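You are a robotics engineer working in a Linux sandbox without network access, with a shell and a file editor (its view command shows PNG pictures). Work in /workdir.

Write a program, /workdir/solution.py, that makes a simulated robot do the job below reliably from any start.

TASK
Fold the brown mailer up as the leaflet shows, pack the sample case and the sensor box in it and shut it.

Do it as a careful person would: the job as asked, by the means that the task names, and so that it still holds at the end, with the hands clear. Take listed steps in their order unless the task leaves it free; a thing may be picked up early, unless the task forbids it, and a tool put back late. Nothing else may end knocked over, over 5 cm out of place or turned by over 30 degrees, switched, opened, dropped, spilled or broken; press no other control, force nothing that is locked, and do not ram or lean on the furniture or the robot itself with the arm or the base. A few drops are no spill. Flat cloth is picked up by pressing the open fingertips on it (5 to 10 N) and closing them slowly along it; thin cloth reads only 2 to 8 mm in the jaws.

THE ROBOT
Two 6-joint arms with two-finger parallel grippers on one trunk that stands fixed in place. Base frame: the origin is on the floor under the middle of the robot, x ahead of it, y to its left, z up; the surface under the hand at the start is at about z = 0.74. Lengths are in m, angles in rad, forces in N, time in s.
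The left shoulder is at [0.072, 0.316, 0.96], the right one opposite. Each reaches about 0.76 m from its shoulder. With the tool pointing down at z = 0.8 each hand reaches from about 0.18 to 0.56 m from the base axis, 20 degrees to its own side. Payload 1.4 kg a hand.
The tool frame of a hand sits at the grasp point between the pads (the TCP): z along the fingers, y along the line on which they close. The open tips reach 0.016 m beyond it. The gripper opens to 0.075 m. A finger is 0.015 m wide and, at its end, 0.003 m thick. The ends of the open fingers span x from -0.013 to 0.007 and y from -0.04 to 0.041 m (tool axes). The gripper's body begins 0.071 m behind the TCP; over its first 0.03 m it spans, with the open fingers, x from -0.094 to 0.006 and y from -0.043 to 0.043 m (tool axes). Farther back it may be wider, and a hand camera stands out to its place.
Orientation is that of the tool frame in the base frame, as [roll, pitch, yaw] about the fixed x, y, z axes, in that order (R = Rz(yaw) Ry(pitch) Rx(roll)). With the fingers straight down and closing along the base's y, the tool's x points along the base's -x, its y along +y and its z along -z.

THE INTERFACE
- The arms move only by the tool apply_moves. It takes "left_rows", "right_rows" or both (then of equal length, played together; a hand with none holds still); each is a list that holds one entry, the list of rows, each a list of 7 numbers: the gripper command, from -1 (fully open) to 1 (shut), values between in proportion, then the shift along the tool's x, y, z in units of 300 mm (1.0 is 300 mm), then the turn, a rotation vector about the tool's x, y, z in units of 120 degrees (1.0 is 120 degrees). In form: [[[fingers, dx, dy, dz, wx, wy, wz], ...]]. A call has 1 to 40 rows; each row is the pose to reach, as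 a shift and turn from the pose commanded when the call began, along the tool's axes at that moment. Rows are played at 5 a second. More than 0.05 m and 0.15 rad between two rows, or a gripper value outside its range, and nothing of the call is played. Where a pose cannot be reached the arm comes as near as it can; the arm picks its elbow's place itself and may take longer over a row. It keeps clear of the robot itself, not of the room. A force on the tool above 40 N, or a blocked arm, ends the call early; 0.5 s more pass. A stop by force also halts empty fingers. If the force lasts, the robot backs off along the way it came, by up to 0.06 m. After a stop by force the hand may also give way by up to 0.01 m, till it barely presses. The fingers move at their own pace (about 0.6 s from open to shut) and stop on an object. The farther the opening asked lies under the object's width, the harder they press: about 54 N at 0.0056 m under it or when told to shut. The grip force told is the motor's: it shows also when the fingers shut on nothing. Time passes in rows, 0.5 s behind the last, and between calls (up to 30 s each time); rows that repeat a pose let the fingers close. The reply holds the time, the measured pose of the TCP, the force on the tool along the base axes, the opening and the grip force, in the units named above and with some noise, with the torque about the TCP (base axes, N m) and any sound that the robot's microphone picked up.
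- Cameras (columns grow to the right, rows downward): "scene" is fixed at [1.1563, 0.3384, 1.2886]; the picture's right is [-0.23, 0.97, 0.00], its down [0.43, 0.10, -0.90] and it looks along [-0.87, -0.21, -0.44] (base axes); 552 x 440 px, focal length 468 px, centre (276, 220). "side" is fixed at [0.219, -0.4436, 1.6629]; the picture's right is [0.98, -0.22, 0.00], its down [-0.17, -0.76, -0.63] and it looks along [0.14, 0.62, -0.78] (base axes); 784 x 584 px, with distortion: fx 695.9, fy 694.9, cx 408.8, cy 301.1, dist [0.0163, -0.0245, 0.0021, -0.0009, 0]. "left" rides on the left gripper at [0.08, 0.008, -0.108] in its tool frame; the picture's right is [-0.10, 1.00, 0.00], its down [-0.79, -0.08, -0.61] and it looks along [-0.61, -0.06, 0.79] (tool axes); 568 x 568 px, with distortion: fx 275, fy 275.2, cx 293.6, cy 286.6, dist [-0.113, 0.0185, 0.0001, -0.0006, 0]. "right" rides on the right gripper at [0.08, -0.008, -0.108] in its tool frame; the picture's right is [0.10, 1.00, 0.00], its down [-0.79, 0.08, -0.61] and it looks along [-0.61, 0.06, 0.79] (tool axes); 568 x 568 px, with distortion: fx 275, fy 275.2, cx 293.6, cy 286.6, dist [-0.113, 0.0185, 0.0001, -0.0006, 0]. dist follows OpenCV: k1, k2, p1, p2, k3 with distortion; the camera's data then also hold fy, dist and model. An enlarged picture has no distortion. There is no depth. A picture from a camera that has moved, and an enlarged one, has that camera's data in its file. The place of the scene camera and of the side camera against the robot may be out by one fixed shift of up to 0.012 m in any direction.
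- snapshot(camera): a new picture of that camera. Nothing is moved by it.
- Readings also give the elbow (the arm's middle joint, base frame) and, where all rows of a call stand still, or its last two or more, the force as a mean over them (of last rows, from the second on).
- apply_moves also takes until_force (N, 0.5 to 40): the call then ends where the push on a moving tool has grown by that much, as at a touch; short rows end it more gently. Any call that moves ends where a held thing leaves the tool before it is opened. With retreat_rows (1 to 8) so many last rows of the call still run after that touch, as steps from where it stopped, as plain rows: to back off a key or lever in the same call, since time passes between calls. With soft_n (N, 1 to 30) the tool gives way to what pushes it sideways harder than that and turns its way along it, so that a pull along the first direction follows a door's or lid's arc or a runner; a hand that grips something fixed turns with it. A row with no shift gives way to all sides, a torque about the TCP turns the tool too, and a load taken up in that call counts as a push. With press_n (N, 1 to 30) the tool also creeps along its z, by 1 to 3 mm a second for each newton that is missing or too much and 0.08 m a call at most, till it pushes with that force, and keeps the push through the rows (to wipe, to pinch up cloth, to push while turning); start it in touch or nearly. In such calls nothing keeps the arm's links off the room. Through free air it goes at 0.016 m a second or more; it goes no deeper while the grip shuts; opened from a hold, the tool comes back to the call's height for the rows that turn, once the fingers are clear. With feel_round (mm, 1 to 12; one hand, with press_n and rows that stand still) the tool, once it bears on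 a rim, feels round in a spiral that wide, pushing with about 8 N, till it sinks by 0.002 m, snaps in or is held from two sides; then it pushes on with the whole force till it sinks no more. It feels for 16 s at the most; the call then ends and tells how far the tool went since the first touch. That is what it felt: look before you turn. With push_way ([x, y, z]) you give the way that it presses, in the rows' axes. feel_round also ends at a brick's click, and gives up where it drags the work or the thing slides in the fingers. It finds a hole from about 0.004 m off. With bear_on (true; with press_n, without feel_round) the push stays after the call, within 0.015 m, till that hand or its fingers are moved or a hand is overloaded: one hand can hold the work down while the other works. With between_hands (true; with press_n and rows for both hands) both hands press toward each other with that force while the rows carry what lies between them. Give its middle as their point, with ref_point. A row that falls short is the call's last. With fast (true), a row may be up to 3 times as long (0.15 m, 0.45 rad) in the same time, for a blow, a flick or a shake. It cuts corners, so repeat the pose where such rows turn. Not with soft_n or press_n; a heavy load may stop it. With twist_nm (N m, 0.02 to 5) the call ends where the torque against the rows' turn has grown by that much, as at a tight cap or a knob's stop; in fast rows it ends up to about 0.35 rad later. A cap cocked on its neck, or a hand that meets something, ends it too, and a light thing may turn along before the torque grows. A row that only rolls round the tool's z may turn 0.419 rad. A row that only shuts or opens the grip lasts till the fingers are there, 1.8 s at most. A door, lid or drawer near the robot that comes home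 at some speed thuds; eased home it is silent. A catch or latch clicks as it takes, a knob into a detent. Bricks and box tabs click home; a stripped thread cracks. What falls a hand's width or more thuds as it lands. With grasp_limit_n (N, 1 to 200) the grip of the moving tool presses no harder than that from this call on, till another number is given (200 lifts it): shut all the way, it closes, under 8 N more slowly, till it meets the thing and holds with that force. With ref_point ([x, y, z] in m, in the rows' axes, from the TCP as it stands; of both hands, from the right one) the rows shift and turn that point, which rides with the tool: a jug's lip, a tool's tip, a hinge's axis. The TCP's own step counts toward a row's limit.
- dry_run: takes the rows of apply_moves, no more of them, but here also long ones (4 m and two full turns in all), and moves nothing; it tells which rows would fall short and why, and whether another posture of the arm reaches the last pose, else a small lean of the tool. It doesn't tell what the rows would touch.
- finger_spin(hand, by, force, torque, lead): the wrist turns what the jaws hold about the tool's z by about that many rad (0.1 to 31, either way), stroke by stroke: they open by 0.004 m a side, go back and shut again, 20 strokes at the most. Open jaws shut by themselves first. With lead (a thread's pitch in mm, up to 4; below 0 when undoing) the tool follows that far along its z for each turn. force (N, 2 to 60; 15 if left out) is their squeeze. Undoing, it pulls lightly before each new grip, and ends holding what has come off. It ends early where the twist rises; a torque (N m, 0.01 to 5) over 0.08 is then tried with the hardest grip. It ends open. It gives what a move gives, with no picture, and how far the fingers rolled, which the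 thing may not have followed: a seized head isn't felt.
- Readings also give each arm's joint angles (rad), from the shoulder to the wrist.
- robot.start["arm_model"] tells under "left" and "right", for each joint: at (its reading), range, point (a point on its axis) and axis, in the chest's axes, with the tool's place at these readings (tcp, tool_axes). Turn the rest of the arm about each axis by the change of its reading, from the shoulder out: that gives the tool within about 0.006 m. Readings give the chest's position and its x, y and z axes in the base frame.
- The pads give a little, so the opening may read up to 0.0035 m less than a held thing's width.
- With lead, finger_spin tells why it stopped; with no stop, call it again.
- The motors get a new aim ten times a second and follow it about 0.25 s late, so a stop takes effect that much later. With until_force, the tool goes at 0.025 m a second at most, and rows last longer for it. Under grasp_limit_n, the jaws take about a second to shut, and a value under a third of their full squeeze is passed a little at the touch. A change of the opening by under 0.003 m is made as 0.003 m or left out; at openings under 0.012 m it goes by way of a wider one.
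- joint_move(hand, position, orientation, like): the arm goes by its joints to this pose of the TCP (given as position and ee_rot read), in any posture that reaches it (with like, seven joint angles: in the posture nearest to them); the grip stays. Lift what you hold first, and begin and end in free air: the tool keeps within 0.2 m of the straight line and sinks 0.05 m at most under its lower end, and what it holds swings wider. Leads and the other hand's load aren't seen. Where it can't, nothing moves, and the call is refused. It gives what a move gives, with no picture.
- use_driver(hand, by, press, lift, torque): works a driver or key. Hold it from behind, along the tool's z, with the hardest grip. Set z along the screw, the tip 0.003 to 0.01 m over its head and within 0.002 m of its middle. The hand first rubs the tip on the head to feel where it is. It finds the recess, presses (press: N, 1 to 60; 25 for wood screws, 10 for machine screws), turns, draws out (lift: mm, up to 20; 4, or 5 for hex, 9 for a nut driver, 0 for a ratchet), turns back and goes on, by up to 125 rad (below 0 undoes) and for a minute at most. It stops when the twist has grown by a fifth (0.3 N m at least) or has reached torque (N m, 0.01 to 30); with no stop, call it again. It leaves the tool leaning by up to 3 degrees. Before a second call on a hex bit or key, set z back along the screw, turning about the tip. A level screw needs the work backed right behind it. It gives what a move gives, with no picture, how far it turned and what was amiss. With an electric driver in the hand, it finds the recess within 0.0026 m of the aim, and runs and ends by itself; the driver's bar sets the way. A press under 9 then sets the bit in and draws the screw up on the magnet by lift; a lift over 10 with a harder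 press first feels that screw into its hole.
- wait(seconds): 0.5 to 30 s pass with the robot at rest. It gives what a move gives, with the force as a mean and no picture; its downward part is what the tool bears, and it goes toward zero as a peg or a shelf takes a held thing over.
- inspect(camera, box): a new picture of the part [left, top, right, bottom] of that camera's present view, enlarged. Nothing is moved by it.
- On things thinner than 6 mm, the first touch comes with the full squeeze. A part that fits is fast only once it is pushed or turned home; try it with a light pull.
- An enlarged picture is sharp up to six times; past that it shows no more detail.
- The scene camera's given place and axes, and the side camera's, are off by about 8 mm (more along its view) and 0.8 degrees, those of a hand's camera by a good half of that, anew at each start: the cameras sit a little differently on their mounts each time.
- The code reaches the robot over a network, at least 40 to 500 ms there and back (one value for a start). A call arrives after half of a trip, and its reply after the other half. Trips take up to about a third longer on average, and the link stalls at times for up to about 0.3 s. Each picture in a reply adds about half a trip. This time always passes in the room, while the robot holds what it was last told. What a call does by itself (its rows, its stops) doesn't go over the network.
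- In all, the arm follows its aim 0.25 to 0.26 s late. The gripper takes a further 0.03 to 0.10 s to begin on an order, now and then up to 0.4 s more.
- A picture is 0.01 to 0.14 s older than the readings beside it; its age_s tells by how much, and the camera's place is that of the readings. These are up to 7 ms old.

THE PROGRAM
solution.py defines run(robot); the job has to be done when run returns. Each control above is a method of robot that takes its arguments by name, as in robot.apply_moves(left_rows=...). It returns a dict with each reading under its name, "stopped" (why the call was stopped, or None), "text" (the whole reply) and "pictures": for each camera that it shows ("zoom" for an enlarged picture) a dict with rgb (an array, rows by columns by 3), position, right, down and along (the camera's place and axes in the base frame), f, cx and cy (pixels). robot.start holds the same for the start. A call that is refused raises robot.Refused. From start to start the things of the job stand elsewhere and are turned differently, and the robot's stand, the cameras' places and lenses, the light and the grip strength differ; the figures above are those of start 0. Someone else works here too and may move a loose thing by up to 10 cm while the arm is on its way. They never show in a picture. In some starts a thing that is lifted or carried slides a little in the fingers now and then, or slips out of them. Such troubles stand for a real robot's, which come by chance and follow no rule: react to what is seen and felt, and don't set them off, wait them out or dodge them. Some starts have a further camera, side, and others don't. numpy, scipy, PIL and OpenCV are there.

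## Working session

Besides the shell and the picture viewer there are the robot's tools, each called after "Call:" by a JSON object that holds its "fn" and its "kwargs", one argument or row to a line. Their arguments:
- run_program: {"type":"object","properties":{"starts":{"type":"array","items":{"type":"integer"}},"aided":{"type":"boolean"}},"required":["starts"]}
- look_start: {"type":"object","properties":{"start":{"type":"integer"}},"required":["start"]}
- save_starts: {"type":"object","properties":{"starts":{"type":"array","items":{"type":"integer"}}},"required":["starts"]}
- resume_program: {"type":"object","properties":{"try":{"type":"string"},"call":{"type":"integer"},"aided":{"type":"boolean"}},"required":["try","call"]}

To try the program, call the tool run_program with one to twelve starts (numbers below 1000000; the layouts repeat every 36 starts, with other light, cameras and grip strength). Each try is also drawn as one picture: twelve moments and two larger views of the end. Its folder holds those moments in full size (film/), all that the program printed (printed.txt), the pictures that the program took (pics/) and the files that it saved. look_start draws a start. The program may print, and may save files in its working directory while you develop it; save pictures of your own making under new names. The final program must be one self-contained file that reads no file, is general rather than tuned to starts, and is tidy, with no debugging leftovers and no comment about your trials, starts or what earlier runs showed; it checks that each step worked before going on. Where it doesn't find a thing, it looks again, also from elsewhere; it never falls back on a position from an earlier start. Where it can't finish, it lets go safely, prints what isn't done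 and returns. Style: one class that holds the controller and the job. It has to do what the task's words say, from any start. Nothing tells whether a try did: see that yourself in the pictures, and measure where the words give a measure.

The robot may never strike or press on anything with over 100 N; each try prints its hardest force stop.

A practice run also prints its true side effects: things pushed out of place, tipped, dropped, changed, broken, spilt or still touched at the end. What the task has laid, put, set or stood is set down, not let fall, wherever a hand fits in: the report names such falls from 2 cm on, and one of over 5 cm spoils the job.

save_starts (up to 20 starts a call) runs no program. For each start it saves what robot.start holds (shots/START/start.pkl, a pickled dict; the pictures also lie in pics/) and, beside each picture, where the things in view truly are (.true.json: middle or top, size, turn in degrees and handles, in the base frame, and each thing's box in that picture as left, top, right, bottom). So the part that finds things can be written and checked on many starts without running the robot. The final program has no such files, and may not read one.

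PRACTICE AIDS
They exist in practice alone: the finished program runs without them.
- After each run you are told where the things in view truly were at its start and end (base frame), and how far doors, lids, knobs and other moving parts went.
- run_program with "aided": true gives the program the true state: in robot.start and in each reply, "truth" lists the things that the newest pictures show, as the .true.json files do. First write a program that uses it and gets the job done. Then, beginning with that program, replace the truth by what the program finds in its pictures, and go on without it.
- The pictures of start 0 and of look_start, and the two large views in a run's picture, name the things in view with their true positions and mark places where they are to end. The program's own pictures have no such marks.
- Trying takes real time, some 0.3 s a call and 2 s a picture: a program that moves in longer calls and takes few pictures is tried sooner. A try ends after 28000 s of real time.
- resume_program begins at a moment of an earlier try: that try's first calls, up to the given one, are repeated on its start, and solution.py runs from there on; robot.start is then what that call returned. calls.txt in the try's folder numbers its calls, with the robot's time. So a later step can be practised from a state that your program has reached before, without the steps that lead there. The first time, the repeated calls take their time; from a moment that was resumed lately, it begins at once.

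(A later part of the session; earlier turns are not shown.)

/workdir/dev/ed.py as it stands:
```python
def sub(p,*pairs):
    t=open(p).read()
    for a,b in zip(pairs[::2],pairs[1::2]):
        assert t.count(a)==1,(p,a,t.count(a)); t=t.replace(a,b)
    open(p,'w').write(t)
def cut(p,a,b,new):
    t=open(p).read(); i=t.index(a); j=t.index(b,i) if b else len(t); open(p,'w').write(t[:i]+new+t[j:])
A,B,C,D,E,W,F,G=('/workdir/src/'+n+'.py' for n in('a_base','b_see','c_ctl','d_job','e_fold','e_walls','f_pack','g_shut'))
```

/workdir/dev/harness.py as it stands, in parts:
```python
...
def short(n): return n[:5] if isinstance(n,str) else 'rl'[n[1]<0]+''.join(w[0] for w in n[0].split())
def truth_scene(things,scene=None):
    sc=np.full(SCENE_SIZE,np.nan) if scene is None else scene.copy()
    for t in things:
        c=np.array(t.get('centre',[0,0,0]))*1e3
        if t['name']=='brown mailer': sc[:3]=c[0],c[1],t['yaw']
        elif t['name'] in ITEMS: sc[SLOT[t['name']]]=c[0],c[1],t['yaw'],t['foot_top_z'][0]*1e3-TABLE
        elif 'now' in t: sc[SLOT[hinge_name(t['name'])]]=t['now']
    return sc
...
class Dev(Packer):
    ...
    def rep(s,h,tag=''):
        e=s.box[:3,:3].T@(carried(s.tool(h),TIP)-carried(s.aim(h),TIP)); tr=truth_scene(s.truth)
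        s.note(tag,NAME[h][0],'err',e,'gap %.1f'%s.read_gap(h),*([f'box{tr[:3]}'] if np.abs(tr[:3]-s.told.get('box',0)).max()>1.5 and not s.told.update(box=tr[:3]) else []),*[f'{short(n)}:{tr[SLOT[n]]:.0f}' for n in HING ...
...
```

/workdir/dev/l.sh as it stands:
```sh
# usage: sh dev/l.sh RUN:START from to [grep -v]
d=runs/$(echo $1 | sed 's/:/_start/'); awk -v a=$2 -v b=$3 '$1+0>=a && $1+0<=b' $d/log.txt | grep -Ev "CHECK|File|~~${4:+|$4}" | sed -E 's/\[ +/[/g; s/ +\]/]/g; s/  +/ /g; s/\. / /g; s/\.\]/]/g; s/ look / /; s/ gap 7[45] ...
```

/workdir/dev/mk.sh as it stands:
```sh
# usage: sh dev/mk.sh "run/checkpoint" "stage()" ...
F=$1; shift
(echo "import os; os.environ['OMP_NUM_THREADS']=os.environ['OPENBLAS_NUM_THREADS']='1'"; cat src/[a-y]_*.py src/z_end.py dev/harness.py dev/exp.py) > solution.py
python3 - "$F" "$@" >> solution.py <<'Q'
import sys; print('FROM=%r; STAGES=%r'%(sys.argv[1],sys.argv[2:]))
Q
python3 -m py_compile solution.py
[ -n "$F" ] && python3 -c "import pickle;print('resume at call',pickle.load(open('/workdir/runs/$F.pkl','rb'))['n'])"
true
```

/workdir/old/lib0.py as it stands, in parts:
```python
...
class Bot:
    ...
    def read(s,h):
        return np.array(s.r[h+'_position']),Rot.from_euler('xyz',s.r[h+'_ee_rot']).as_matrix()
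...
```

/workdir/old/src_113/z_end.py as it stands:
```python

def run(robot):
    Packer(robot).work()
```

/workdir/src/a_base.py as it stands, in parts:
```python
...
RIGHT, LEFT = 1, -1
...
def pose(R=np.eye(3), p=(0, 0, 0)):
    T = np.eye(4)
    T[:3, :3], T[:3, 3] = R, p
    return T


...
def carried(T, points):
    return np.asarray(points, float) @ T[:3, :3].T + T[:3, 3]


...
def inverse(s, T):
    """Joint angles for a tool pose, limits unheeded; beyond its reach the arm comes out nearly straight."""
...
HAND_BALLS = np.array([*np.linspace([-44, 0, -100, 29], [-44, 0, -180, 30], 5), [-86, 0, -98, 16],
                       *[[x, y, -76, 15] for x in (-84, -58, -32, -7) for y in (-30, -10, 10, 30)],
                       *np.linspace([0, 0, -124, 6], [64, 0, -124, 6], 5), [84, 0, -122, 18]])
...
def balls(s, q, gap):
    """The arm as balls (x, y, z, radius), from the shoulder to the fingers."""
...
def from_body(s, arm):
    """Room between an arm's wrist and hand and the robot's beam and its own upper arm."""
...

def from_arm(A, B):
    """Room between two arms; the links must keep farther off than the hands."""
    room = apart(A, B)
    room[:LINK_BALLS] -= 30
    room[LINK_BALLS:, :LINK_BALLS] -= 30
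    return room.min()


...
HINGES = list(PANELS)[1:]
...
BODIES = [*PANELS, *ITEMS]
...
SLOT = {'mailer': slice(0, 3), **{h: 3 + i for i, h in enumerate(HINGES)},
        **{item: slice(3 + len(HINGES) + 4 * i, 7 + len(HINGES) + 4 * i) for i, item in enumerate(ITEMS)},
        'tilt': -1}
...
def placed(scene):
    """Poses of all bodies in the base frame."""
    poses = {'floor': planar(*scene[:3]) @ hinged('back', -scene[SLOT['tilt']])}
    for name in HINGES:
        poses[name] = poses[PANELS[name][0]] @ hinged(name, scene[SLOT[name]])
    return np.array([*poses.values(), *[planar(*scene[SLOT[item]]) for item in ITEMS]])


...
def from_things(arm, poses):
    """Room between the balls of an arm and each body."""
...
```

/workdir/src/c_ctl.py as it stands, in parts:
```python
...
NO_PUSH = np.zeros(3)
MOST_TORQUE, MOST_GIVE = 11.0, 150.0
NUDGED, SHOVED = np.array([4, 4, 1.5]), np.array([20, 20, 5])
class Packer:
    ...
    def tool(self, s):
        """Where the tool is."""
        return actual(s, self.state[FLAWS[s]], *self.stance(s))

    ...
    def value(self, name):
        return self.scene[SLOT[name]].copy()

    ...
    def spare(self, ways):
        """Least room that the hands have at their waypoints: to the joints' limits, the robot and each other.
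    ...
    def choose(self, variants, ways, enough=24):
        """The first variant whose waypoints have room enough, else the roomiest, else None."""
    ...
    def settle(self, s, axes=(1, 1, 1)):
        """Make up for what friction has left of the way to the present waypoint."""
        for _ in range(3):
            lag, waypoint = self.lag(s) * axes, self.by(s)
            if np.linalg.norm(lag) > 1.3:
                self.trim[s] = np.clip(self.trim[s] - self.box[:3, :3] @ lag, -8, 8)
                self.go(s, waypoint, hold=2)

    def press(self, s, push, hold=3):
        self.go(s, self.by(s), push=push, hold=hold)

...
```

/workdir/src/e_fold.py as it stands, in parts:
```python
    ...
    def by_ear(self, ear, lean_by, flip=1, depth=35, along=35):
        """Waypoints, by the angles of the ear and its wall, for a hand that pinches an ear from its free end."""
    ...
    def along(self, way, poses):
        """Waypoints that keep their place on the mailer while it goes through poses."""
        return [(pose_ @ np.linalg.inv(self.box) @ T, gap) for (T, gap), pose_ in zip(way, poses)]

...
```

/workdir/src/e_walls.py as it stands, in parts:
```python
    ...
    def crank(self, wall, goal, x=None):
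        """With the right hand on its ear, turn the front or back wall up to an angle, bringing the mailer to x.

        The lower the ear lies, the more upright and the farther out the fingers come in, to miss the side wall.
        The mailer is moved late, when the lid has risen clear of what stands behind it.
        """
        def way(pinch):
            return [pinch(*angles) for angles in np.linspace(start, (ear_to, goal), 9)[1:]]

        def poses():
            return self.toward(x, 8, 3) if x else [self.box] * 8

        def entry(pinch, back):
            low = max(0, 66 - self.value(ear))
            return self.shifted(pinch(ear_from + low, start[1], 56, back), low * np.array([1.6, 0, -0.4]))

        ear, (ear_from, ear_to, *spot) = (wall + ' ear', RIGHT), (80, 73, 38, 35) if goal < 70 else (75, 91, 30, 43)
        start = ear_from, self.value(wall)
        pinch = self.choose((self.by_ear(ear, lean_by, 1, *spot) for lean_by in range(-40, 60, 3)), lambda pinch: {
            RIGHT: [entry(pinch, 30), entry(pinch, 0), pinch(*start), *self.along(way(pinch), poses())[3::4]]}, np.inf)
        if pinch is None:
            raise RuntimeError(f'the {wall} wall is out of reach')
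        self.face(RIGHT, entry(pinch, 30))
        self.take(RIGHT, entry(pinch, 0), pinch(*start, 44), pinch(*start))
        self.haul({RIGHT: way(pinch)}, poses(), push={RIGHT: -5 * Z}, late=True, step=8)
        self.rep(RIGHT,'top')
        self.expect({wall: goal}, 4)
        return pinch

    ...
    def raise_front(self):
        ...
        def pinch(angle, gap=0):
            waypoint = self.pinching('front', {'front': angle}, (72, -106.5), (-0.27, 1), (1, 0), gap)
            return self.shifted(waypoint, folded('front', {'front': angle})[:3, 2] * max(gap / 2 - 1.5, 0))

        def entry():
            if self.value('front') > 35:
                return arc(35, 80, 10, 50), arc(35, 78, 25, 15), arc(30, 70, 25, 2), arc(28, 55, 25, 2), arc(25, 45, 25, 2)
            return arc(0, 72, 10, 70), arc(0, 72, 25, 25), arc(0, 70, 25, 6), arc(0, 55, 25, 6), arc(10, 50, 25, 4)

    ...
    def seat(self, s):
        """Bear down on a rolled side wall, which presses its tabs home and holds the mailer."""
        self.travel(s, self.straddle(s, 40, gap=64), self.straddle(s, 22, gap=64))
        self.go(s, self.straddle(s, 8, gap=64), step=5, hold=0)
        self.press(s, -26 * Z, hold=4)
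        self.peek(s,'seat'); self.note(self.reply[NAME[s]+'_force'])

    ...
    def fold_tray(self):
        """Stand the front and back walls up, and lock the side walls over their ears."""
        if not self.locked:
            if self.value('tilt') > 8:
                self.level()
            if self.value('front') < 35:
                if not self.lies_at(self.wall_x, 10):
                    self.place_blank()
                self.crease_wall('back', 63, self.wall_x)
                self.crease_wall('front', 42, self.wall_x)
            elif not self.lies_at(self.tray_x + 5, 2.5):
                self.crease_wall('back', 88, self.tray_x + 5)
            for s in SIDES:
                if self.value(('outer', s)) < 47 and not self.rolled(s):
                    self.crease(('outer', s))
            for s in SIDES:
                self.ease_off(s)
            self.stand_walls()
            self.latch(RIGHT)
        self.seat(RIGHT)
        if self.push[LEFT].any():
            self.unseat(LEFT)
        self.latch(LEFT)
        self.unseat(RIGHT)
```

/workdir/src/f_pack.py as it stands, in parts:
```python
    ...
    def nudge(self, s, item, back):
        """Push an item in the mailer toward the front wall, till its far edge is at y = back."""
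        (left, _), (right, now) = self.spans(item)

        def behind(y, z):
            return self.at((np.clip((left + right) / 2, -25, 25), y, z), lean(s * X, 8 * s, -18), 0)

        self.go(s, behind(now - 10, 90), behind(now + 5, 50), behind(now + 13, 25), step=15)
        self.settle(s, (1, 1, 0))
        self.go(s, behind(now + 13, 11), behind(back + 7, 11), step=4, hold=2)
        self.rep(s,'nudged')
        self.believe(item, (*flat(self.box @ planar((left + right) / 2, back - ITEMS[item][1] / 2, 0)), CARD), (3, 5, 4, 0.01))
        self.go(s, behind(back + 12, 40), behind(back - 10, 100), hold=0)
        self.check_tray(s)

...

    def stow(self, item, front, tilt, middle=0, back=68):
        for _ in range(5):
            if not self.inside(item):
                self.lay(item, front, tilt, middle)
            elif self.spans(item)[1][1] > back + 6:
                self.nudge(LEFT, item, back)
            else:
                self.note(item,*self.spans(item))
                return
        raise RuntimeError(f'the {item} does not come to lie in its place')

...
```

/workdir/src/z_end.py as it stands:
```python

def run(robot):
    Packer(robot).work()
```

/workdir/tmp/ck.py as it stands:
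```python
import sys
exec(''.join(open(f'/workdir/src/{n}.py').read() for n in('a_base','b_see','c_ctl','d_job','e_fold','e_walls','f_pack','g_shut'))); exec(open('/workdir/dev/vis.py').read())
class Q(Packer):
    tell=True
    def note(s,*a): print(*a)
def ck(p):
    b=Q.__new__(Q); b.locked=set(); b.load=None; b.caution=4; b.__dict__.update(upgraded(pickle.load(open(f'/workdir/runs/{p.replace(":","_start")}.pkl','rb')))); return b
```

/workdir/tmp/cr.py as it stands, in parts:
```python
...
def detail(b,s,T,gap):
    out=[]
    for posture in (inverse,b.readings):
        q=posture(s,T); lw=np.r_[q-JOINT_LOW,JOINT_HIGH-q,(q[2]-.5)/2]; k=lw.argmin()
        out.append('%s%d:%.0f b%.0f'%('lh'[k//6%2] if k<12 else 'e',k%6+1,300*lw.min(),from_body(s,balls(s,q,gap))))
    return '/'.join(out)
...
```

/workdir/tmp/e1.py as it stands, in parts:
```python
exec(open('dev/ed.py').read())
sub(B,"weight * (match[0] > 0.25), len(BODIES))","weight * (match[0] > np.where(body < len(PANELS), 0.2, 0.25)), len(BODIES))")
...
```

```bash
cd /workdir && python3 - <<'E'
exec(open('dev/ed.py').read())
sub(W,"low = max(0, 66 - self.value(ear))","low = np.clip(66 - self.value(ear), 0, 22)")
E
sh dev/mk.sh "122_start65/crease_blank114" "go_on(3)"; W=150 sh dev/l.sh 122:64 283 296; echo; W=150 sh dev/l.sh 122:80 57 70; echo;  W=150 sh dev/l.sh 122:111 322 372
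```

```text
resume at call 114
284 level l err [-0.3 -1.9 -1.7] gap 51.1 lo:90 lr:69 li:24
287 ridge l err [1 -2.6 -2.7] gap 52.0 lo:90 lr:99 li:23
289 past l err [9.2 -0.9 -3.1] gap 36.2 lo:89 lr:98 li:34
290 deep l err [5.2 -3 -3.6] gap 39.2 lo:89 lr:98 li:55
291 > stopped in row 6 (right hand): the force on the tool passed its limit at 40 N (the readings are from after the stop); the commanded pose is now 
291 STOP of 8 l last [35.2 28.3 117.5 20.3 101.7 34.1] read [35.5 29.1 117.1 20.8 101 34.6] off [-4.6 2.7 -2.1]
291 MISHAP a hand met something: stopped in row 6 (right hand): the force on the tool passed its limit at 40 N (the readings are from after the stop);

58 r 0.69 d[-0.4 0.6 1.6] box[534.3 202.3 97] e[-0.7 -0.7 0] senso[458.8 -376.3 30.1](1.0)e[1.8 1.7 -0.9]
59 == crease_blank
59 haul ('front ear', 1) -1 85 13 29
62 r 0.90 d[0.7 -1 -0.8] box[534.1 201.8 97] e[-0.9 -1.2 -0]
65 > stopped in row 6 (right hand): the arm was blocked (hand on something outside); the commanded pose is now the measured one
65 STOP of 4 r last [26.1 84.5 48.7 44.7 78.7 67] read [26.2 75.8 43.3 36.8 68 68.7] off [-0.2 -150.3 58.6]
65 MISHAP a hand met something: stopped in row 6 (right hand): the arm was blocked (hand on something outside); the commanded pose is now the measured

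323 nudged l err [-3.2 8.8 1.6] gap 0.0
326 l 0.74 d[0.3 0 0.1] box[372.8 -7 -89.9] e[-0.2 -0 0.1] sampl[354.3 -22.9 -89](0.8)e[-2.7 -1.9 -2]
329 nudged l err [-1.5 7 -1.5] gap 0.0
332 l 0.79 d[-0.2 -0 0.1] box[372.3 -7.1 -89.9] e[-0.7 -0.1 0.1] sampl[353.1 -23.1 -87.6](0.8)e[-0.9 -2.1 0.4]
337 nudged l err [-2.6 5 -2.5] gap 0.0
340 l 0.82 d[0.4 0 0] box[372 -6.8 -90] e[-1 0.2 0] sampl[350.4 -22.9 -87.4](0.7)e[-0.6 -0.9 0.6]
344 nudged l err [-4.7 4.2 -3.4] gap 0.0
347 l 0.81 d[-0.3 0.1 0] box[371.8 -7 -90] e[-1.2 0 0] sampl[348.4 -23.3 -88.2](0.7)e[-1.6 -1.3 -0.2]
347 MISHAP the sample case does not come to lie in its place ['f', 'pack', 'stow']
348 TIGHT ['left'] {'limit': 9}
367 l 0.88 d[-0.5 -0.4 0.2] box[371.5 -6.8 -90.1] e[-1.5 0.2 -0.1]
367 r 0.88 d[0.6 -0.3 0.1] box[371.5 -6.4 -90] e[-1.5 0.6 0]
367 l 0.83 d[0.2 0.4 0] box[371.4 -6.4 -90] e[-1.6 0.6 0]
367 == pack
368 sample case [-43.8 -53] [77.9 6.8]
371 r 0.00 d[0 0.1 0.2] box[371.5 -6.4 -90] e[-1.5 0.6 0] senso[435.5 -391.2 270.1](0.9)e[-3.5 1.8 0.1]
```

Call:
{"fn": "resume_program", "kwargs": {
  "try": "122_start65",
  "call": 114,
  "aided": true
}}

```text
start 65: the program ran to its end; ended at 1164 s after 437 calls; force stops 1, the hardest at 40 N; side effects: none; picture: runs/123_start65/film.png
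truly, at the start (base frame, m): brown mailer middle [0.347, 0.041, 0.741], turned -101.0 degrees; sample case middle [0.436, 0.375, 0.749], turned -109.0 degrees; brown mailer inside top [0.351, 0.041, 0.743], turned -101.0 degrees; sensor box middle [0.382, -0.423, 0.75], turned -60.0 degrees; brown mailer left front ear middle [0.276, 0.192, 0.741], turned to -0.0 degrees (shut 90.0, open 0.0); brown mailer left outer wall middle [0.373, 0.18, 0.741], turned to 0.0 degrees (shut 90.0, open 0.0); brown mailer left wall top middle [0.38, 0.215, 0.741], turned to 0.0 degrees (shut 90.0, open 0.0); brown mailer front wall middle [0.25, 0.06, 0.741], turned to 0.0 degrees (shut 90.0, open 0.0); brown mailer left inner wall middle [0.386, 0.25, 0.741], turned to 0.0 degrees (shut 90.0, open 0.0); brown mailer left back ear middle [0.468, 0.156, 0.741], turned to 0.0 degrees (shut 90.0, open 0.0); brown mailer back wall middle [0.445, 0.023, 0.741], turned to -0.0 degrees (shut 90.0, open 0.0); brown mailer right front ear middle [0.226, -0.073, 0.741], turned to -0.0 degrees (shut 90.0, open 0.0); brown mailer right outer wall middle [0.321, -0.097, 0.741], turned to 0.0 degrees (shut 90.0, open 0.0); brown mailer right inner wall middle [0.308, -0.167, 0.741], turned to 0.0 degrees (shut 90.0, open 0.0); brown mailer left lid wing middle [0.564, 0.124, 0.741], turned to 0.0 degrees (shut 90.0, open 0.0); brown mailer lid middle [0.54, 0.005, 0.741], turned to -0.0 degrees (shut 90.0, open 0.0)
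truly, at the end (base frame, m): brown mailer middle [0.375, -0.006, 0.741], turned -91.0 degrees; sample case middle [0.436, 0.375, 0.749], turned -109.0 degrees; brown mailer inside top [0.379, -0.006, 0.743], turned -91.0 degrees; sensor box middle [0.382, -0.423, 0.75], turned -60.0 degrees; brown mailer right lid wing middle [0.444, -0.129, 0.873], turned to -0.0 degrees (shut 90.0, open 0.0); brown mailer left lid wing middle [0.449, 0.114, 0.873], turned to -0.0 degrees (shut 90.0, open 0.0); brown mailer left inner wall middle [0.378, 0.196, 0.779], turned to 21.5 degrees (shut 90.0, open 0.0); brown mailer right wall top middle [0.373, -0.112, 0.806], turned to 93.3 degrees (shut 90.0, open 0.0); brown mailer left wall top middle [0.378, 0.169, 0.758], turned to 5.0 degrees (shut 90.0, open 0.0); brown mailer right outer wall middle [0.373, -0.115, 0.774], turned to 89.6 degrees (shut 90.0, open 0.0); brown mailer right back ear middle [0.411, -0.112, 0.774], turned to 89.6 degrees (shut 90.0, open 0.0); brown mailer right inner wall middle [0.373, -0.108, 0.774], turned to 86.1 degrees (shut 90.0, open 0.0); brown mailer right front ear middle [0.336, -0.111, 0.773], turned to 89.6 degrees (shut 90.0, open 0.0); brown mailer left back ear middle [0.416, 0.108, 0.774], turned to 69.6 degrees (shut 90.0, open 0.0); brown mailer left outer wall middle [0.377, 0.134, 0.749], turned to 13.2 degrees (shut 90.0, open 0.0); brown mailer left front ear middle [0.339, 0.105, 0.773], turned to 78.9 degrees (shut 90.0, open 0.0)
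truly, parts that move: brown mailer left front ear turns from 90 (shut) to 0 (open) degrees: -0 at the start, -0 to 132.4 on the way, 78.9 at the end; brown mailer left outer wall turns from 90 (shut) to 0 (open) degrees: 0 at the start, 0 to 109.9 on the way, 13.2 at the end; brown mailer left wall top turns from 90 (shut) to 0 (open) degrees: 0 at the start, 0 to 18.7 on the way, 5 at the end; brown mailer front wall turns from 90 (shut) to 0 (open) degrees: 0 at the start, -0.1 to 92 on the way, 89.8 at the end; brown mailer left inner wall turns from 90 (shut) to 0 (open) degrees: 0 at the start, 0 to 51.5 on the way, 21.5 at the end; brown mailer left back ear turns from 90 (shut) to 0 (open) degrees: 0 at the start, 0 to 128.4 on the way, 69.6 at the end; brown mailer back wall turns from 90 (shut) to 0 (open) degrees: -0 at the start, -0 to 92 on the way, 87.5 at the end; brown mailer right front ear turns from 90 (shut) to 0 (open) degrees: -0 at the start, -0 to 132.2 on the way, 89.6 at the end
Trying again to fold the mailer up: a hand met something: stopped in row 25 (right hand): the force on the tool passed its limit at 40 N (the readings are from after the stop); the commanded pose is now the measured one.
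Trying again to fold the mailer up: a hand met something: it gave way.
Trying again to fold the mailer up: the mailer is not where it was.
Stopped: the left side wall has been pressed flat. Still to do: fold the mailer up, pack the things, shut the lid.
```

```bash
cd /workdir && W=170 sh dev/l.sh 122:64 262 291 | grep -v " [lr] 0\.[0-9][0-9] d"; grep -E "^(27[0-9]|28[0-9]|29[01]) " runs/122_start64/calls.txt | cut -c1-150 | tail -4; W=250 sh dev/l.sh 122:111 314 323
```

```text
268 seat r err [-1.5 -5.7 -2.8] gap 63.7 rfe:90 ro:90 rr:94 ri:86 lr:3
268 [1.6, 0.1, 28.8]
275 seat r err [1.8 -5.5 -2.1] gap 63.7 rr:94 ri:86 lr:3
275 [-0.5, -2.1, 30.1]
277 == latch -1
282 upright l err [-9.3 -1.9 -5.6] gap 50.8 lo:90 lr:16 li:23
284 level l err [-0.3 -1.9 -1.7] gap 51.1 lo:90 lr:69 li:24
287 ridge l err [1 -2.6 -2.7] gap 52.0 lo:90 lr:99 li:23
289 past l err [9.2 -0.9 -3.1] gap 36.2 lo:89 lr:98 li:34
290 deep l err [5.2 -3 -3.6] gap 39.2 lo:89 lr:98 li:55
291 > stopped in row 6 (right hand): the force on the tool passed its limit at 40 N (the readings are from after the stop); the commanded pose is now the measured one
291 STOP of 8 l last [35.2 28.3 117.5 20.3 101.7 34.1] read [35.5 29.1 117.1 20.8 101 34.6] off [-4.6 2.7 -2.1]
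291 MISHAP a hand met something: stopped in row 6 (right hand): the force on the tool passed its limit at 40 N (the readings are from after the stop); the commanded pose 
288 651.2 s apply_moves
289 651.6 s snapshot
290 653.9 s apply_moves
291 655.8 s apply_moves
314 down l err [-1.9 0.6 -4.6] gap 55.8
318 l 0.76 d[-0 0.7 0.1] box[373.5 -7.4 -89.9] e[0.5 -0.4 0.1] sampl[376.8 -22.6 -89.1](0.7)e[-0.2 -1.6 0.9]
323 nudged l err [-3.2 8.8 1.6] gap 0.0
```

```bash
cd /workdir; W=170 sh dev/l.sh 123:65 114 300 | grep -Ev " [lr] 0\.[0-9][0-9] d|TIGHT" | cut -c1-150 | head -70
```

```text
114 == go_on(3)
114 == fold_tray
119 pinch r err [-1.6 -1.2 -0.4] gap 2.0 rbe:80
120 top r err [-5.6 -4 0.7] gap 2.0 box[387 9 -92] back:61 rbe:70
131 pinch r err [-0.9 -3.9 -3.4] gap 2.0 box[390 8 -91] rfe:80
132 top r err [-7.1 3.1 1.7] gap 2.0 box[401 9 -89] front:40
148 ease r err [0.4 -2.9 1.6] rbe:66
149 lift r err [0.4 -3.2 -3.3] rbe:66
150 bend r err [3.1 -3.2 -3.3] rbe:66 rr:8 ri:7
151 pried r err [4.1 -2.8 -2.2] rbe:66 rr:16 ri:30
152 set r err [-0.7 -5.8 -0.8] rbe:66 ri:10
153 swept r err [1.6 -1.8 0.2] rfe:111 rbe:112 ro:111 rr:10 ri:20
167 ease l err [-1.8 -0.7 0.9] rr:4 ri:12 lbe:64
168 lift l err [1 -0 -3.3] rr:4 ri:12 lbe:64
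169 bend l err [-1.8 -0.6 -3.5] rr:4 ri:12 lbe:64 lr:8 li:7
170 pried l err [-3.9 -0.5 -3] rr:4 ri:12 lbe:64 lr:18 li:29
171 set l err [-1 -5.6 -0.5] rr:4 ri:12 lbe:64 li:9
172 swept l err [-2.7 -3.1 0.1] rr:4 ri:12 lfe:110 lbe:111 lo:110 lr:11 li:19
176 == stand_walls
186 swept r err [1.2 -13.7 -5] box[404 9 -88] front:30 rr:4 ri:12 lo:52 lr:5 li:11
188 swept r err [1.3 -5.4 -0.6] box[408 9 -87] front:56 rr:4 ri:12 lo:52 lr:5 li:11
190 pinch r err [3 6.6 5.8] gap 2.4 box[411 9 -86] front:62 ro:46 rr:4 ri:12 lo:45 lr:5 li:11
192 up r err [0.7 9.7 9.1] gap 2.4 front:89 rfe:86 ro:46 rr:4 ri:12 lfe:86 lo:45 lr:5 li:11
197 hauled r err [-4.5 17.4 15.6] gap 2.8 box[389 0 -90] front:87 rfe:82 ro:35 rr:4 ri:12 lfe:78 lo:26 lr:5 li:11
202 hauled r err [0.3 14.6 11.7] gap 2.4 box[384 -2 -89] front:88 rfe:84 ro:39 rr:4 ri:12 lfe:79 lo:22 lr:5 li:11
209 press l err [2.2 0.3 3.4] gap 67.6 front:88 rbe:66 ro:39 rr:4 ri:12 lo:34 lr:5 li:11
215 pinch r err [-1.2 -2.9 -1.8] gap 2.0 rbe:75 rr:4 ri:12 lo:34 lr:5 li:11
216 > stopped in row 25 (right hand): the force on the tool passed its limit at 40 N (the readings are from after the stop); the commanded pose is now
216 STOP of 25 r last [43.1 41.5 148.5 -63.7 128.1 16.7] read [41.7 36 147 -62.4 127.7 18.7] off [41.6 -11 -7]
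216 MISHAP a hand met something: stopped in row 25 (right hand): the force on the tool passed its limit at 40 N (the readings are from after the stop)
240 == fold_tray
249 set r err [-3.9 -6.7 -1.7] box[379 -6 -93] rbe:66 ro:26 lbe:57 li:11
250 swept r err [7.2 -2.5 -7.9] rfe:125 rbe:115 ro:110 rr:13 ri:23 lbe:57 li:11
263 set l err [-3.4 -6.1 0] rbe:62 rr:4 ri:12 lbe:56 lo:24
264 swept l err [-6.8 -2.7 -5.7] rbe:62 rr:4 ri:12 lfe:122 lbe:111 lo:110 lr:13 li:20
268 == stand_walls
278 swept r err [-6.5 11.5 8.4] box[378 -3 -93] front:61 rr:4 ri:12 lo:52 lr:5 li:11
280 swept r err [-6.7 4.3 0.7] front:77 rfe:77 ro:51 rr:4 ri:12 lfe:75 lr:5 li:11
282 pinch r err [-2.8 5.9 5.6] gap 2.4 box[386 -4 -90] front:64 back:25 ro:50 rr:4 ri:12 lr:5 li:11
284 up r err [-5.4 8.2 8.2] gap 2.4 front:91 back:25 rfe:88 ro:50 rr:4 ri:12 lfe:88 lr:5 li:11
289 hauled r err [-1.6 13.4 8.9] gap 2.8 box[382 -4 -89] front:92 back:26 rfe:88 ro:50 rr:4 ri:12 lfe:88 lr:5 li:11
294 hauled r err [-1.4 7.7 8.7] gap 2.4 box[375 -4 -89] front:91 back:26 rfe:88 ro:50 rr:4 ri:12 lfe:88 lr:5 li:11
```

```bash
cd /workdir && W=260 sh dev/l.sh 123:65 176 217 | cut -c1-230; sed -n '/def rep/,/^    def [a-z]*(/p' dev/harness.py | head -30
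```

```text
176 == stand_walls
182 r 0.84 d[0.6 1.6 -0] box[400.3 9.6 -88.7] e[-0.7 0.6 0.3] rbe=66(0.9) rr=7!4(-) ri=8!12(0.7) lo=49!53(-) lr=13!5(-) li=16!11(-)
186 swept r err [1.2 -13.7 -5] box[404 9 -88] front:30 rr:4 ri:12 lo:52 lr:5 li:11
188 swept r err [1.3 -5.4 -0.6] box[408 9 -87] front:56 rr:4 ri:12 lo:52 lr:5 li:11
190 pinch r err [3 6.6 5.8] gap 2.4 box[411 9 -86] front:62 ro:46 rr:4 ri:12 lo:45 lr:5 li:11
192 up r err [0.7 9.7 9.1] gap 2.4 front:89 rfe:86 ro:46 rr:4 ri:12 lfe:86 lo:45 lr:5 li:11
197 hauled r err [-4.5 17.4 15.6] gap 2.8 box[389 0 -90] front:87 rfe:82 ro:35 rr:4 ri:12 lfe:78 lo:26 lr:5 li:11
202 hauled r err [0.3 14.6 11.7] gap 2.4 box[384 -2 -89] front:88 rfe:84 ro:39 rr:4 ri:12 lfe:79 lo:22 lr:5 li:11
204 l 0.82 d[-5.2 -11 -0.5] box[378.2 -4.4 -88] e[-5.8 -2.4 1] front=91!88(0.9) rfe=84(-) rbe=69!66(0.8) ro=48!39(-) rr=7!4(-) ri=8!12(-) lfe=85!79(-) lo=49!22(0.7) lr=13!5(-) li=16!11(-)
209 press l err [2.2 0.3 3.4] gap 67.6 front:88 rbe:66 ro:39 rr:4 ri:12 lo:34 lr:5 li:11
211 TIGHT ['right'] {'limit': -1}
213 r 0.83 d[-0.2 -0.8 -0] box[379.4 -4.2 -88.3] e[-3.6 -1.2 0.7] rbe=66(0.9) ro=40(0.5) rr=7!4(-) ri=9!12(1.0) lo=47!34(0.9) lr=13!5(-) li=16!11(-)
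215 pinch r err [-1.2 -2.9 -1.8] gap 2.0 rbe:75 rr:4 ri:12 lo:34 lr:5 li:11
216 > stopped in row 25 (right hand): the force on the tool passed its limit at 40 N (the readings are from after the stop); the commanded pose is now the measured one
216 STOP of 25 r last [43.1 41.5 148.5 -63.7 128.1 16.7] read [41.7 36 147 -62.4 127.7 18.7] off [41.6 -11 -7]
216 MISHAP a hand met something: stopped in row 25 (right hand): the force on the tool passed its limit at 40 N (the readings are from after the stop); the commanded pose is now the measured one ['f', 'fold_tray', 'f', 'stand_wall
    def rep(s,h,tag=''):
        e=s.box[:3,:3].T@(carried(s.tool(h),TIP)-carried(s.aim(h),TIP)); tr=truth_scene(s.truth)
        s.note(tag,NAME[h][0],'err',e,'gap %.1f'%s.read_gap(h),*([f'box{tr[:3]}'] if np.abs(tr[:3]-s.told.get('box',0)).max()>1.5 and not s.told.update(box=tr[:3]) else []),*[f'{short(n)}:{tr[SLOT[n]]:.0f}' for n in HINGES if abs(tr[SLOT[n]]-s.told.get(n,0))>3])
def _wrap(name):
    def f(s,*a,**k):
```

```bash
cd /workdir && ls runs/123_start65; grep -E "^216 " runs/123_start65/log.txt | cut -c1-700 | head -3; sed -n '/STOP of/,+2p' dev/harness.py | cut -c1-300; cat > tmp/m1.py <<'E'
exec(open('tmp/ck.py').read())
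np.set_printoptions(precision=1,suppress=True,linewidth=160)
b=ck(sys.argv[1]); s=RIGHT
print([k for k in b.__dict__])
print(b.reply['text'][:900])
T=np.linalg.inv(b.box)@b.tool(s); print(T)
arm=balls(s,inverse(s,b.tool(s)),0)
print('body',from_body(s,arm),'arm',from_arm(arm,balls(-s,inverse(-s,b.tool(-s)),68)))
sc=truth_scene(b.truth); print(sc[:3],{short(n):round(sc[SLOT[n]]) for n in HINGES})
print({short(n) if n in HINGES else n:round(d) for n,d in zip(BODIES,from_things(arm,placed(sc))) if d<15})
E
python3 tmp/m1.py 123:65/mishap216
```

```text
calls.txt
film
film.png
go_on3.pkl
latch539.pkl
log.txt
looks
mishap216.pkl
mishap314.pkl
mishap411.pkl
mishap547.pkl
pics
printed.txt
solution.py
stand_walls313.pkl
stand_walls509.pkl
216    > stopped in row 25 (right hand): the force on the tool passed its limit at 40 N (the readings are from after the stop); the commanded pose is now the measured one
216 STOP of 25 r last [ 43.1  41.5 148.5 -63.7 128.1  16.7] read [ 41.7  36.  147.  -62.4 127.7  18.7] off [ 41.6 -11.   -7. ]
216 MISHAP a hand met something: stopped in row 25 (right hand): the force on the tool passed its limit at 40 N (the readings are from after the stop); the commanded pose is now the measured one ['f', 'fold_tray', 'f', 'stand_walls', 'crank', 'haul', 'move', 'play', 'play']
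            for h in rows: s.note('STOP of',n,NAME[h][0],'last',np.degrees(inverse(h,rows[h][-1][0])),'read',np.degrees(s.read_joints(h)),'off',between(s.read_pose(h),rows[h][-1][0])[:3])
            raise
    def route(s,h,goal,gap):
['locked', 'load', 'caution', 'n', 'told', 'bias', 'tell', 'trim', 'lid_down', 'reply', 'state', 'cov', 'sent', 'mount', 'motors', 'gap', 'heading', 'push', 'adrift', 'grey', 'heard', 'truth', 'shot', 'table', 'depth']
clock: 426.3
left_position: [0.377, 0.0705, 0.8178]
left_ee_rot: [-2.913, -0.55, -1.629]
left_force: [-0.1, 0.2, 2.0]
left_moment: [0.11, 0.05, 0.08]
left_finger_gap: 0.068
left_finger_force: 0.1
left_joint angles: [0.353, 0.405, 0.0, 2.334, -0.012, 1.136, 2.025]
left_elbow: [0.1761, 0.257, 1.2032]
right_position: [0.4079, -0.1112, 0.7811]
right_ee_rot: [-3.094, 1.157, -3.095]
right_force: [-1.3, 0.1, -0.1]
right_moment: [0.08, 0.86, -0.11]
right_finger_gap: 0.002
right_finger_force: 50.2
right_joint angles: [0.728, 0.628, 0.0, 2.566, -1.089, 2.229, 0.326]
right_elbow: [0.191, -0.1829, 1.1739]
right joints allow a turn about the tool's z of: [1.571, -1.92]
chest position: [-0.0001, -0.0, 0.9601]
chest axes: [[1.0, 0.0, 0.0001], [0.0, 1.0, 0.0], [-0.0001, 0.0, 1.0]]
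stops so far: 1, the hardest at 40 N
stopped in row 25 (right hand): the force on the tool passed its limit at 40 N (the rea
[[  0.   -1.    0.  110.4]
 [ -0.4   0.    0.9  18.8]
 [ -0.9  -0.   -0.4  49.2]
 [  0.    0.    0.    1. ]]
body 33.02687176080099 arm 102.6763290795387Traceback (most recent call last):
  File "/workdir/tmp/m1.py", line 9, in <module>
    sc=truth_scene(b.truth); print(sc[:3],{short(n):round(sc[SLOT[n]]) for n in HINGES})
                                           ^^^^^
NameError: name 'short' is not defined. Did you mean: 'sheet'?
```

```bash
cd /workdir && sed -i 's/^np.set_print/short=str\nnp.set_print/' tmp/m1.py && python3 tmp/m1.py 123:65/mishap216 | tail -3 | cut -c1-600; grep -hE "top r err.*back:(8[5-9]|9)" runs/12[012]_*/log.txt | sed -E 's/\[ +/[/g; s/  +/ /g' | cut -c1-70 | head -40 | awk '{printf "%s %s %s %s | ", $1,$5,$6,$7} END{print ""}'
```

```text
 [ -0.9  -0.   -0.4  49.2]
 [  0.    0.    0.    1. ]]
body 33.02687176080099 arm 102.6763290795387
294 [0.4 -4.2 -4.1] | 217 [5.5 -2.6 -0.1] | 321 [4. -2.4 -1.9] | 417 [5.3 -1.7 -1.9] | 514 [5.6 -1.9 -2. | Traceback (most recent call last):
  File "/workdir/tmp/m1.py", line 10, in <module>
    sc=truth_scene(b.truth); print(sc[:3],{short(n):round(sc[SLOT[n]]) for n in HINGES})
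                                                    ~~~~~^^^^^^^^^^^^^
ValueError: cannot convert float NaN to integer
```

```bash
cd /workdir && cat > tmp/m2.py <<'E'
exec(open('tmp/cr.py').read().split("if __name__")[0])
import glob
def table(b,spot=(30,43),wall_now=22):
    ear=('back ear',RIGHT); out=[]
    for l in range(-40,60,3):
        pinch=b.by_ear(ear,l,1,*spot)
        W=[pinch(75,wall_now,56,30),pinch(75,wall_now,56),pinch(83,57),pinch(91,91)]
        arm=balls(RIGHT,inverse(RIGHT,W[-1][0]),0)
        out.append((l,b.spare({RIGHT:W}),(arm[:-22,2]-arm[:-22,3]).min(),detail(b,RIGHT,*W[1]),detail(b,RIGHT,*W[-1])))
    return out
if __name__=='__main__':
    b=ck('123:65/mishap216'); b.tell=False
    for r in table(b)[14:28]: print(r[0],'%.0f cam %.0f'%r[1:3],*r[3:])
    for p in sorted(glob.glob('runs/12[012]_*/fold_tray*.pkl')):
        b=ck(p[5:-4]); t=table(b); r=max(t,key=lambda r:r[1]); print(p[5:16],'x %.0f'%b.value('mailer')[0],r[0],'%.0f cam %.0f'%r[1:3],end=' | ')
E
python3 tmp/m2.py
```

```text
2 -162 cam -56 e1:182 b177/e1:173 b184 l4:-162 b-16/l4:-130 b-6
5 -125 cam -48 e1:171 b183/e1:161 b190 l4:-125 b-14/l4:-94 b-3
8 -85 cam -41 e1:158 b189/e1:148 b196 l4:-85 b-11/l4:-55 b0
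11 -45 cam -33 e1:145 b196/e1:134 b203 l4:-45 b-7/l4:-16 b4
14 -3 cam -25 e1:131 b203/e1:119 b205 l4:-3 b1/l4:24 b11
17 11 cam -17 e1:116 b202/e1:103 b196 l4:39 b11/l4:64 b21
20 24 cam -9 e1:100 b194/e1:85 b188 l4:80 b24/l4:104 b32
23 37 cam -0 e1:82 b186/e1:65 b179 l4:120 b37/l4:143 b45
26 26 cam 8 e1:62 b178/e1:40 b171 h3:144 b50/h3:158 b57
29 -0 cam 17 e1:36 b169/e1:3 b160 h3:152 b63/h3:166 b70
32 -0 cam 25 e1:-0 b158/e1:-0 b153 h3:161 b76/h3:175 b83
35 -4 cam 33 e1:-0 b152/e1:-0 b148 h3:171 b79/h3:185 b84
38 -16 cam 42 e1:-0 b147/h4:-11 b142 h3:183 b80/h3:197 b84
41 -28 cam 50 h4:-12 b141/h4:-23 b137 h3:195 b81/h3:209 b85
120_start10 x 372 29 52 cam 17 | 120_start38 x 377 29 53 cam 17 | 120_start40 x 376 29 47 cam 17 | 120_start53 x 385 29 43 cam 17 | 120_start59 x 374 26 46 cam 8 | 120_start60 x 369 29 52 cam 17 | 120_start63 x 374 29 53 cam 17 | 120_start70 x 382 29 37 cam 17 | 121_start41 x 377 29 50 cam 17 | 121_start42 x 375 26 47 cam 8 | 121_start43 x 375 26 46 cam 8 | 121_start46 x 371 29 54 cam 17 | 121_start47 x 368 29 52 cam 17 | 121_start48 x 372 29 54 cam 17 | 121_start50 x 371 29 53 cam 17 | 121_start51 x 371 26 44 cam 8 | 121_start52 x 374 29 47 cam 17 | 121_start54 x 373 29 47 cam 17 | 121_start55 x 370 26 44 cam 8 | 121_start72 x 372 29 56 cam 17 | 122_start11 x 374 29 47 cam 17 | 122_start57 x 375 26 46 cam 8 | 122_start62 x 372 26 45 cam 8 | 122_start64 x 374 29 48 cam 17 | 122_start67 x 369 29 53 cam 17 | 122_start69 x 374 26 47 cam 8 | 122_start71 x 368 29 50 cam 17 | 122_start73 x 373 26 46 cam 8 | 122_start80 x 374 26 45 cam 8 | 122_start97 x 373 26 45 cam 8 | 
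```

```bash
cd /workdir && cat > tmp/m3.py <<'E'
exec(open('tmp/m2.py').read().split("if __name__")[0])
for p in ('123:65/mishap216','120:70/'+glob.glob('runs/120_start70/fold_tray*')[0].split('/')[-1][:-4],'120:53/'+glob.glob('runs/120_start53/fold_tray*')[0].split('/')[-1][:-4]):
    b=ck(p); b.tell=False
    for spot in ((30,43),(30,47),(24,47),(36,43),(36,47)):
        print(p,spot,*['%d:%.0f/c%.0f'%r[:3] for r in table(b,spot)[20:26]])
E
python3 tmp/m3.py
```

```text
Traceback (most recent call last):
  File "/workdir/tmp/m3.py", line 1, in <module>
    exec(open('tmp/m2.py').read().split("if __name__")[0])
    ~~~~^^^^^^^^^^^^^^^^^^^^^^^^^^^^^^^^^^^^^^^^^^^^^^^^^^
  File "<string>", line 1
    exec(open('tmp/cr.py').read().split("
                                        ^
SyntaxError: unterminated string literal (detected at line 1)
```

```bash
cd /workdir && sed -i "1s/.*/exec(open('tmp\/m2.py').read().rsplit('if __name__',1)[0])/" tmp/m3.py && python3 tmp/m3.py
```

```text
123:65/mishap216 (30, 43) 20:24/c-9 23:37/c-0 26:26/c8 29:-0/c17 32:-0/c25 35:-4/c33
123:65/mishap216 (30, 47) 20:26/c-5 23:39/c4 26:15/c12 29:-0/c21 32:-0/c29 35:-5/c37
123:65/mishap216 (24, 47) 20:30/c-4 23:43/c4 26:10/c12 29:-0/c21 32:-0/c29 35:-1/c38
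123:65/mishap216 (36, 43) 20:20/c-9 23:33/c-0 26:30/c8 29:-0/c16 32:-0/c25 35:-7/c33
123:65/mishap216 (36, 47) 20:23/c-5 23:36/c4 26:19/c12 29:-0/c20 32:-0/c29 35:-8/c37
120:70/fold_tray388 (30, 43) 20:7/c-9 23:21/c-0 26:34/c8 29:37/c17 32:-0/c25 35:-3/c33
120:70/fold_tray388 (30, 47) 20:11/c-5 23:24/c4 26:37/c12 29:28/c21 32:-0/c29 35:-3/c37
120:70/fold_tray388 (24, 47) 20:13/c-4 23:27/c4 26:40/c12 29:24/c21 32:-0/c29 35:-0/c38
120:70/fold_tray388 (36, 43) 20:5/c-9 23:18/c-0 26:31/c8 29:40/c16 32:0/c25 35:-6/c33
120:70/fold_tray388 (36, 47) 20:8/c-5 23:22/c4 26:35/c12 29:31/c20 32:-0/c29 35:-7/c37
120:53/fold_tray361 (30, 43) 20:14/c-9 23:27/c-0 26:40/c8 29:43/c17 32:4/c25 35:-2/c33
120:53/fold_tray361 (30, 47) 20:18/c-5 23:31/c4 26:44/c12 29:34/c21 32:-0/c29 35:-3/c37
120:53/fold_tray361 (24, 47) 20:19/c-4 23:32/c4 26:45/c12 29:30/c21 32:-0/c29 35:-0/c38
120:53/fold_tray361 (36, 43) 20:14/c-9 23:27/c-0 26:37/c8 29:46/c16 32:10/c25 35:-5/c33
120:53/fold_tray361 (36, 47) 20:18/c-5 23:29/c4 26:40/c12 29:37/c20 32:-0/c29 35:-6/c37
```

```bash
cd /workdir && python3 - <<'E'
exec(open('dev/ed.py').read())
sub(A,"def from_arm(A, B):",'''def from_table(T):
    """Room between the table and the body and camera of a hand at a tool pose."""
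    return (carried(T, HAND_BALLS[:, :3])[:, 2] - HAND_BALLS[:, 3]).min()


def from_arm(A, B):''')
sub(W,"""        pinch = self.choose((self.by_ear(ear, lean_by, 1, *spot) for lean_by in range(-40, 60, 3)), lambda pinch: {
            RIGHT: [entry(pinch, 30), entry(pinch, 0), pinch(*start), *self.along(way(pinch), poses())[3::4]]}, np.inf)
""","""        pinches = [self.by_ear(ear, lean_by, 1, *spot) for lean_by in range(-40, 60, 3)]
        pinch = self.choose((pinch for pinch in pinches if from_table(pinch(ear_to, goal)[0]) > 6), lambda pinch: {RIGHT: [
            entry(pinch, 30 if wall == 'front' else 18), entry(pinch, 0), pinch(*start),
            *self.along(way(pinch), poses())[3::4]]}, np.inf)
""",
"(72, -106.5), (-0.27, 1)","(72, -99.5), (-0.27, 1)",
"""        self.seat(RIGHT)
        if self.push[LEFT].any():""","""        self.seat(RIGHT)
        self.press(RIGHT, -17 * Z)
        if self.push[LEFT].any():""")
sub(C,"11.0, 150.0","11.0, 138.0")
sub(F,"""        self.rep(s,'nudged')
""","""        self.settle(s, (0, 1, 0))
        self.rep(s,'nudged')
""","""back=68):
        for _ in range(5):""","""back=68):
        for _ in range(6):""")
E
sed -n '/^def _wrap/,$p' dev/harness.py | cut -c1-220; cat dev/exp.py | head -40 | cut -c1-200
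```

```text
def _wrap(name):
    def f(s,*a,**k):
        if name in s.skip: return
        s.note('==',name,*a); r=getattr(Packer,name)(s,*a,**k); s.save(f'{name}{s.n}'); return r
    setattr(Dev,name,f)
for _n in 'survey clear_away crease_blank stand_walls latch fold_tray pack crease_flap fold_wings lower_lid tuck'.split(): _wrap(_n)
def _mishap(s,e): s.note('MISHAP',e,[f.name for f in traceback.extract_tb(e.__traceback__)][1:]); s.save(f'mishap{s.n}')
Dev.mishap=_mishap; Dev.skip=()
def upgraded(d):
    if 'joints' in d: d['motors']=d.pop('joints')
    if len(d['state'])<SCENE.stop: d['state']=np.r_[d['state'],0]; d['cov']=np.pad(d['cov'],(0,1)); d['cov'][-1,-1]=1e-4
    return d
def _rest(s,k): s.skip='survey clear_away crease_blank fold_tray pack'.split()[:k]; s.work()
Dev.go_on=_rest
T0=time.time()
def run(robot):
    cv2.setNumThreads(1)
    b=Dev(robot)
    if FROM: b.trim={s:np.zeros(3) for s in SIDES}; b.locked=set(); b.lid_down=False; b.load=None; b.caution=4; b.__dict__.update(upgraded(pickle.load(open('/workdir/runs/'+FROM+'.pkl','rb'))))
    try:
        for st in STAGES:
            b.note('==',st); eval('b.'+st); b.save(''.join(c for c in st if c.isalnum() or c in '-_'))
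    except Exception:
        b.note(traceback.format_exc()[-900:]); print(traceback.format_exc()[-300:])
```

```bash
cd /workdir && sed -i "s/'survey clear_away crease_blank stand_walls/'survey clear_away crease crease_blank stand_walls/" dev/harness.py && sh dev/mk.sh "122_start65/crease_blank114" "fold_tray()"
```

```text
resume at call 114
```

Call:
{"fn": "resume_program", "kwargs": {
  "try": "122_start65",
  "call": 114,
  "aided": true
}}

```text
start 65: the program ran to its end; ended at 409 s after 97 calls; force stops 0; side effects: mailer left front ear is still touched; picture: runs/124_start65/film.png
truly, at the start (base frame, m): brown mailer middle [0.347, 0.041, 0.741], turned -101.0 degrees; sample case middle [0.436, 0.375, 0.749], turned -109.0 degrees; brown mailer inside top [0.351, 0.041, 0.743], turned -101.0 degrees; sensor box middle [0.382, -0.423, 0.75], turned -60.0 degrees; brown mailer left front ear middle [0.276, 0.192, 0.741], turned to -0.0 degrees (shut 90.0, open 0.0); brown mailer left outer wall middle [0.373, 0.18, 0.741], turned to 0.0 degrees (shut 90.0, open 0.0); brown mailer left wall top middle [0.38, 0.215, 0.741], turned to 0.0 degrees (shut 90.0, open 0.0); brown mailer front wall middle [0.25, 0.06, 0.741], turned to 0.0 degrees (shut 90.0, open 0.0); brown mailer left inner wall middle [0.386, 0.25, 0.741], turned to 0.0 degrees (shut 90.0, open 0.0); brown mailer left back ear middle [0.468, 0.156, 0.741], turned to 0.0 degrees (shut 90.0, open 0.0); brown mailer back wall middle [0.445, 0.023, 0.741], turned to -0.0 degrees (shut 90.0, open 0.0); brown mailer right front ear middle [0.226, -0.073, 0.741], turned to -0.0 degrees (shut 90.0, open 0.0); brown mailer right outer wall middle [0.321, -0.097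, 0.741], turned to 0.0 degrees (shut 90.0, open 0.0); brown mailer right inner wall middle [0.308, -0.167, 0.741], turned to 0.0 degrees (shut 90.0, open 0.0); brown mailer left lid wing middle [0.564, 0.124, 0.741], turned to 0.0 degrees (shut 90.0, open 0.0); brown mailer lid middle [0.54, 0.005, 0.741], turned to -0.0 degrees (shut 90.0, open 0.0)
truly, at the end (base frame, m): brown mailer middle [0.378, -0.008, 0.742], turned -90.0 degrees; sample case middle [0.436, 0.375, 0.749], turned -109.0 degrees; brown mailer inside top [0.382, -0.008, 0.743], turned -90.0 degrees; sensor box middle [0.382, -0.423, 0.75], turned -60.0 degrees; brown mailer left front ear middle [0.341, 0.106, 0.772], turned to 71.4 degrees (shut 90.0, open 0.0); brown mailer left outer wall middle [0.378, 0.132, 0.744], turned to 4.3 degrees (shut 90.0, open 0.0); brown mailer left back ear middle [0.466, 0.11, 0.777], turned to 64.4 degrees (shut 90.0, open 0.0); brown mailer right front ear middle [0.342, -0.114, 0.773], turned to 87.6 degrees (shut 90.0, open 0.0); brown mailer front wall middle [0.312, -0.008, 0.774], turned to 90.8 degrees (shut 90.0, open 0.0); brown mailer left wall top middle [0.378, 0.168, 0.747], turned to 3.8 degrees (shut 90.0, open 0.0); brown mailer right inner wall middle [0.378, -0.181, 0.823], turned to 12.4 degrees (shut 90.0, open 0.0); brown mailer right wall top middle [0.378, -0.164, 0.792], turned to 3.9 degrees (shut 90.0, open 0.0); brown mailer right outer wall middle [0.378, -0.139, 0.766], turned to 45.8 degrees (shut 90.0, open 0.0); brown mailer back wall middle [0.476, -0.008, 0.753], turned to 18.9 degrees (shut 90.0, open 0.0); brown mailer left inner wall middle [0.378, 0.198, 0.764], turned to 24.9 degrees (shut 90.0, open 0.0); brown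 mailer right back ear middle [0.465, -0.126, 0.778], turned to 64.8 degrees (shut 90.0, open 0.0)
truly, parts that move: brown mailer left front ear turns from 90 (shut) to 0 (open) degrees: -0 at the start, -0 to 109.9 on the way, 71.4 at the end; brown mailer left outer wall turns from 90 (shut) to 0 (open) degrees: 0 at the start, 0 to 109.2 on the way, 4.3 at the end; brown mailer left wall top turns from 90 (shut) to 0 (open) degrees: 0 at the start, 0 to 19.3 on the way, 3.8 at the end; brown mailer front wall turns from 90 (shut) to 0 (open) degrees: 0 at the start, -0.1 to 92 on the way, 90.8 at the end; brown mailer left inner wall turns from 90 (shut) to 0 (open) degrees: 0 at the start, 0 to 49 on the way, 24.9 at the end; brown mailer left back ear turns from 90 (shut) to 0 (open) degrees: 0 at the start, 0 to 110.2 on the way, 64.4 at the end; brown mailer back wall turns from 90 (shut) to 0 (open) degrees: -0 at the start, -0 to 61 on the way, 18.9 at the end; brown mailer right front ear turns from 90 (shut) to 0 (open) degrees: -0 at the start, -0 to 111 on the way, 87.6 at the end
                      ~~~~~~~~~~~~~~~~~~~~^^^^^^^^^^
  File "solution.py", line 1811, in stand_walls
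    self.crank('back', 91)
    ~~~~~~~~~~^^^^^^^^^^^^
  File "solution.py", line 1707, in crank
    raise RuntimeError(f'the {wall} wall is out of reach')
RuntimeError: the back wall is out of reach
```

```bash
cd /workdir; W=170 sh dev/l.sh 124:65 172 240 | grep -Ev " [lr] 0\.[0-9][0-9] d|TIGHT" | cut -c1-150 | head -30
```

```text
172 swept l err [-3.5 -1.8 0.2] rr:4 ri:13 lfe:110 lbe:110 lo:109 lr:12 li:19
176 == stand_walls
186 swept r err [0.8 -13.5 -3.7] box[403 10 -88] front:31 rr:4 ri:12 lo:52 lr:5 li:11
188 swept r err [1.7 -7.6 -1.3] box[407 10 -87] front:54 rr:4 ri:12 lo:52 lr:5 li:11
190 pinch r err [0.8 7.5 6.4] gap 2.4 box[411 9 -85] front:62 ro:46 rr:4 ri:12 lr:5 li:11
192 up r err [-0.4 11.9 9.8] gap 2.4 front:89 rfe:86 ro:46 rr:4 ri:12 lfe:86 lr:5 li:11
197 hauled r err [-1.2 14 11] gap 2.4 box[381 -4 -90] front:92 rfe:88 ro:46 rr:4 ri:12 lfe:88 lr:5 li:11
202 hauled r err [-0.3 11.7 12.4] gap 2.4 box[379 -5 -90] front:90 rfe:87 ro:46 rr:4 ri:12 lfe:87 lr:5 li:11
209 press l err [3.9 4.3 2.8] gap 67.6 box[378 -9 -90] ro:46 rr:4 ri:12 lfe:72 lo:7 lr:4 li:25
211 357, in run
```

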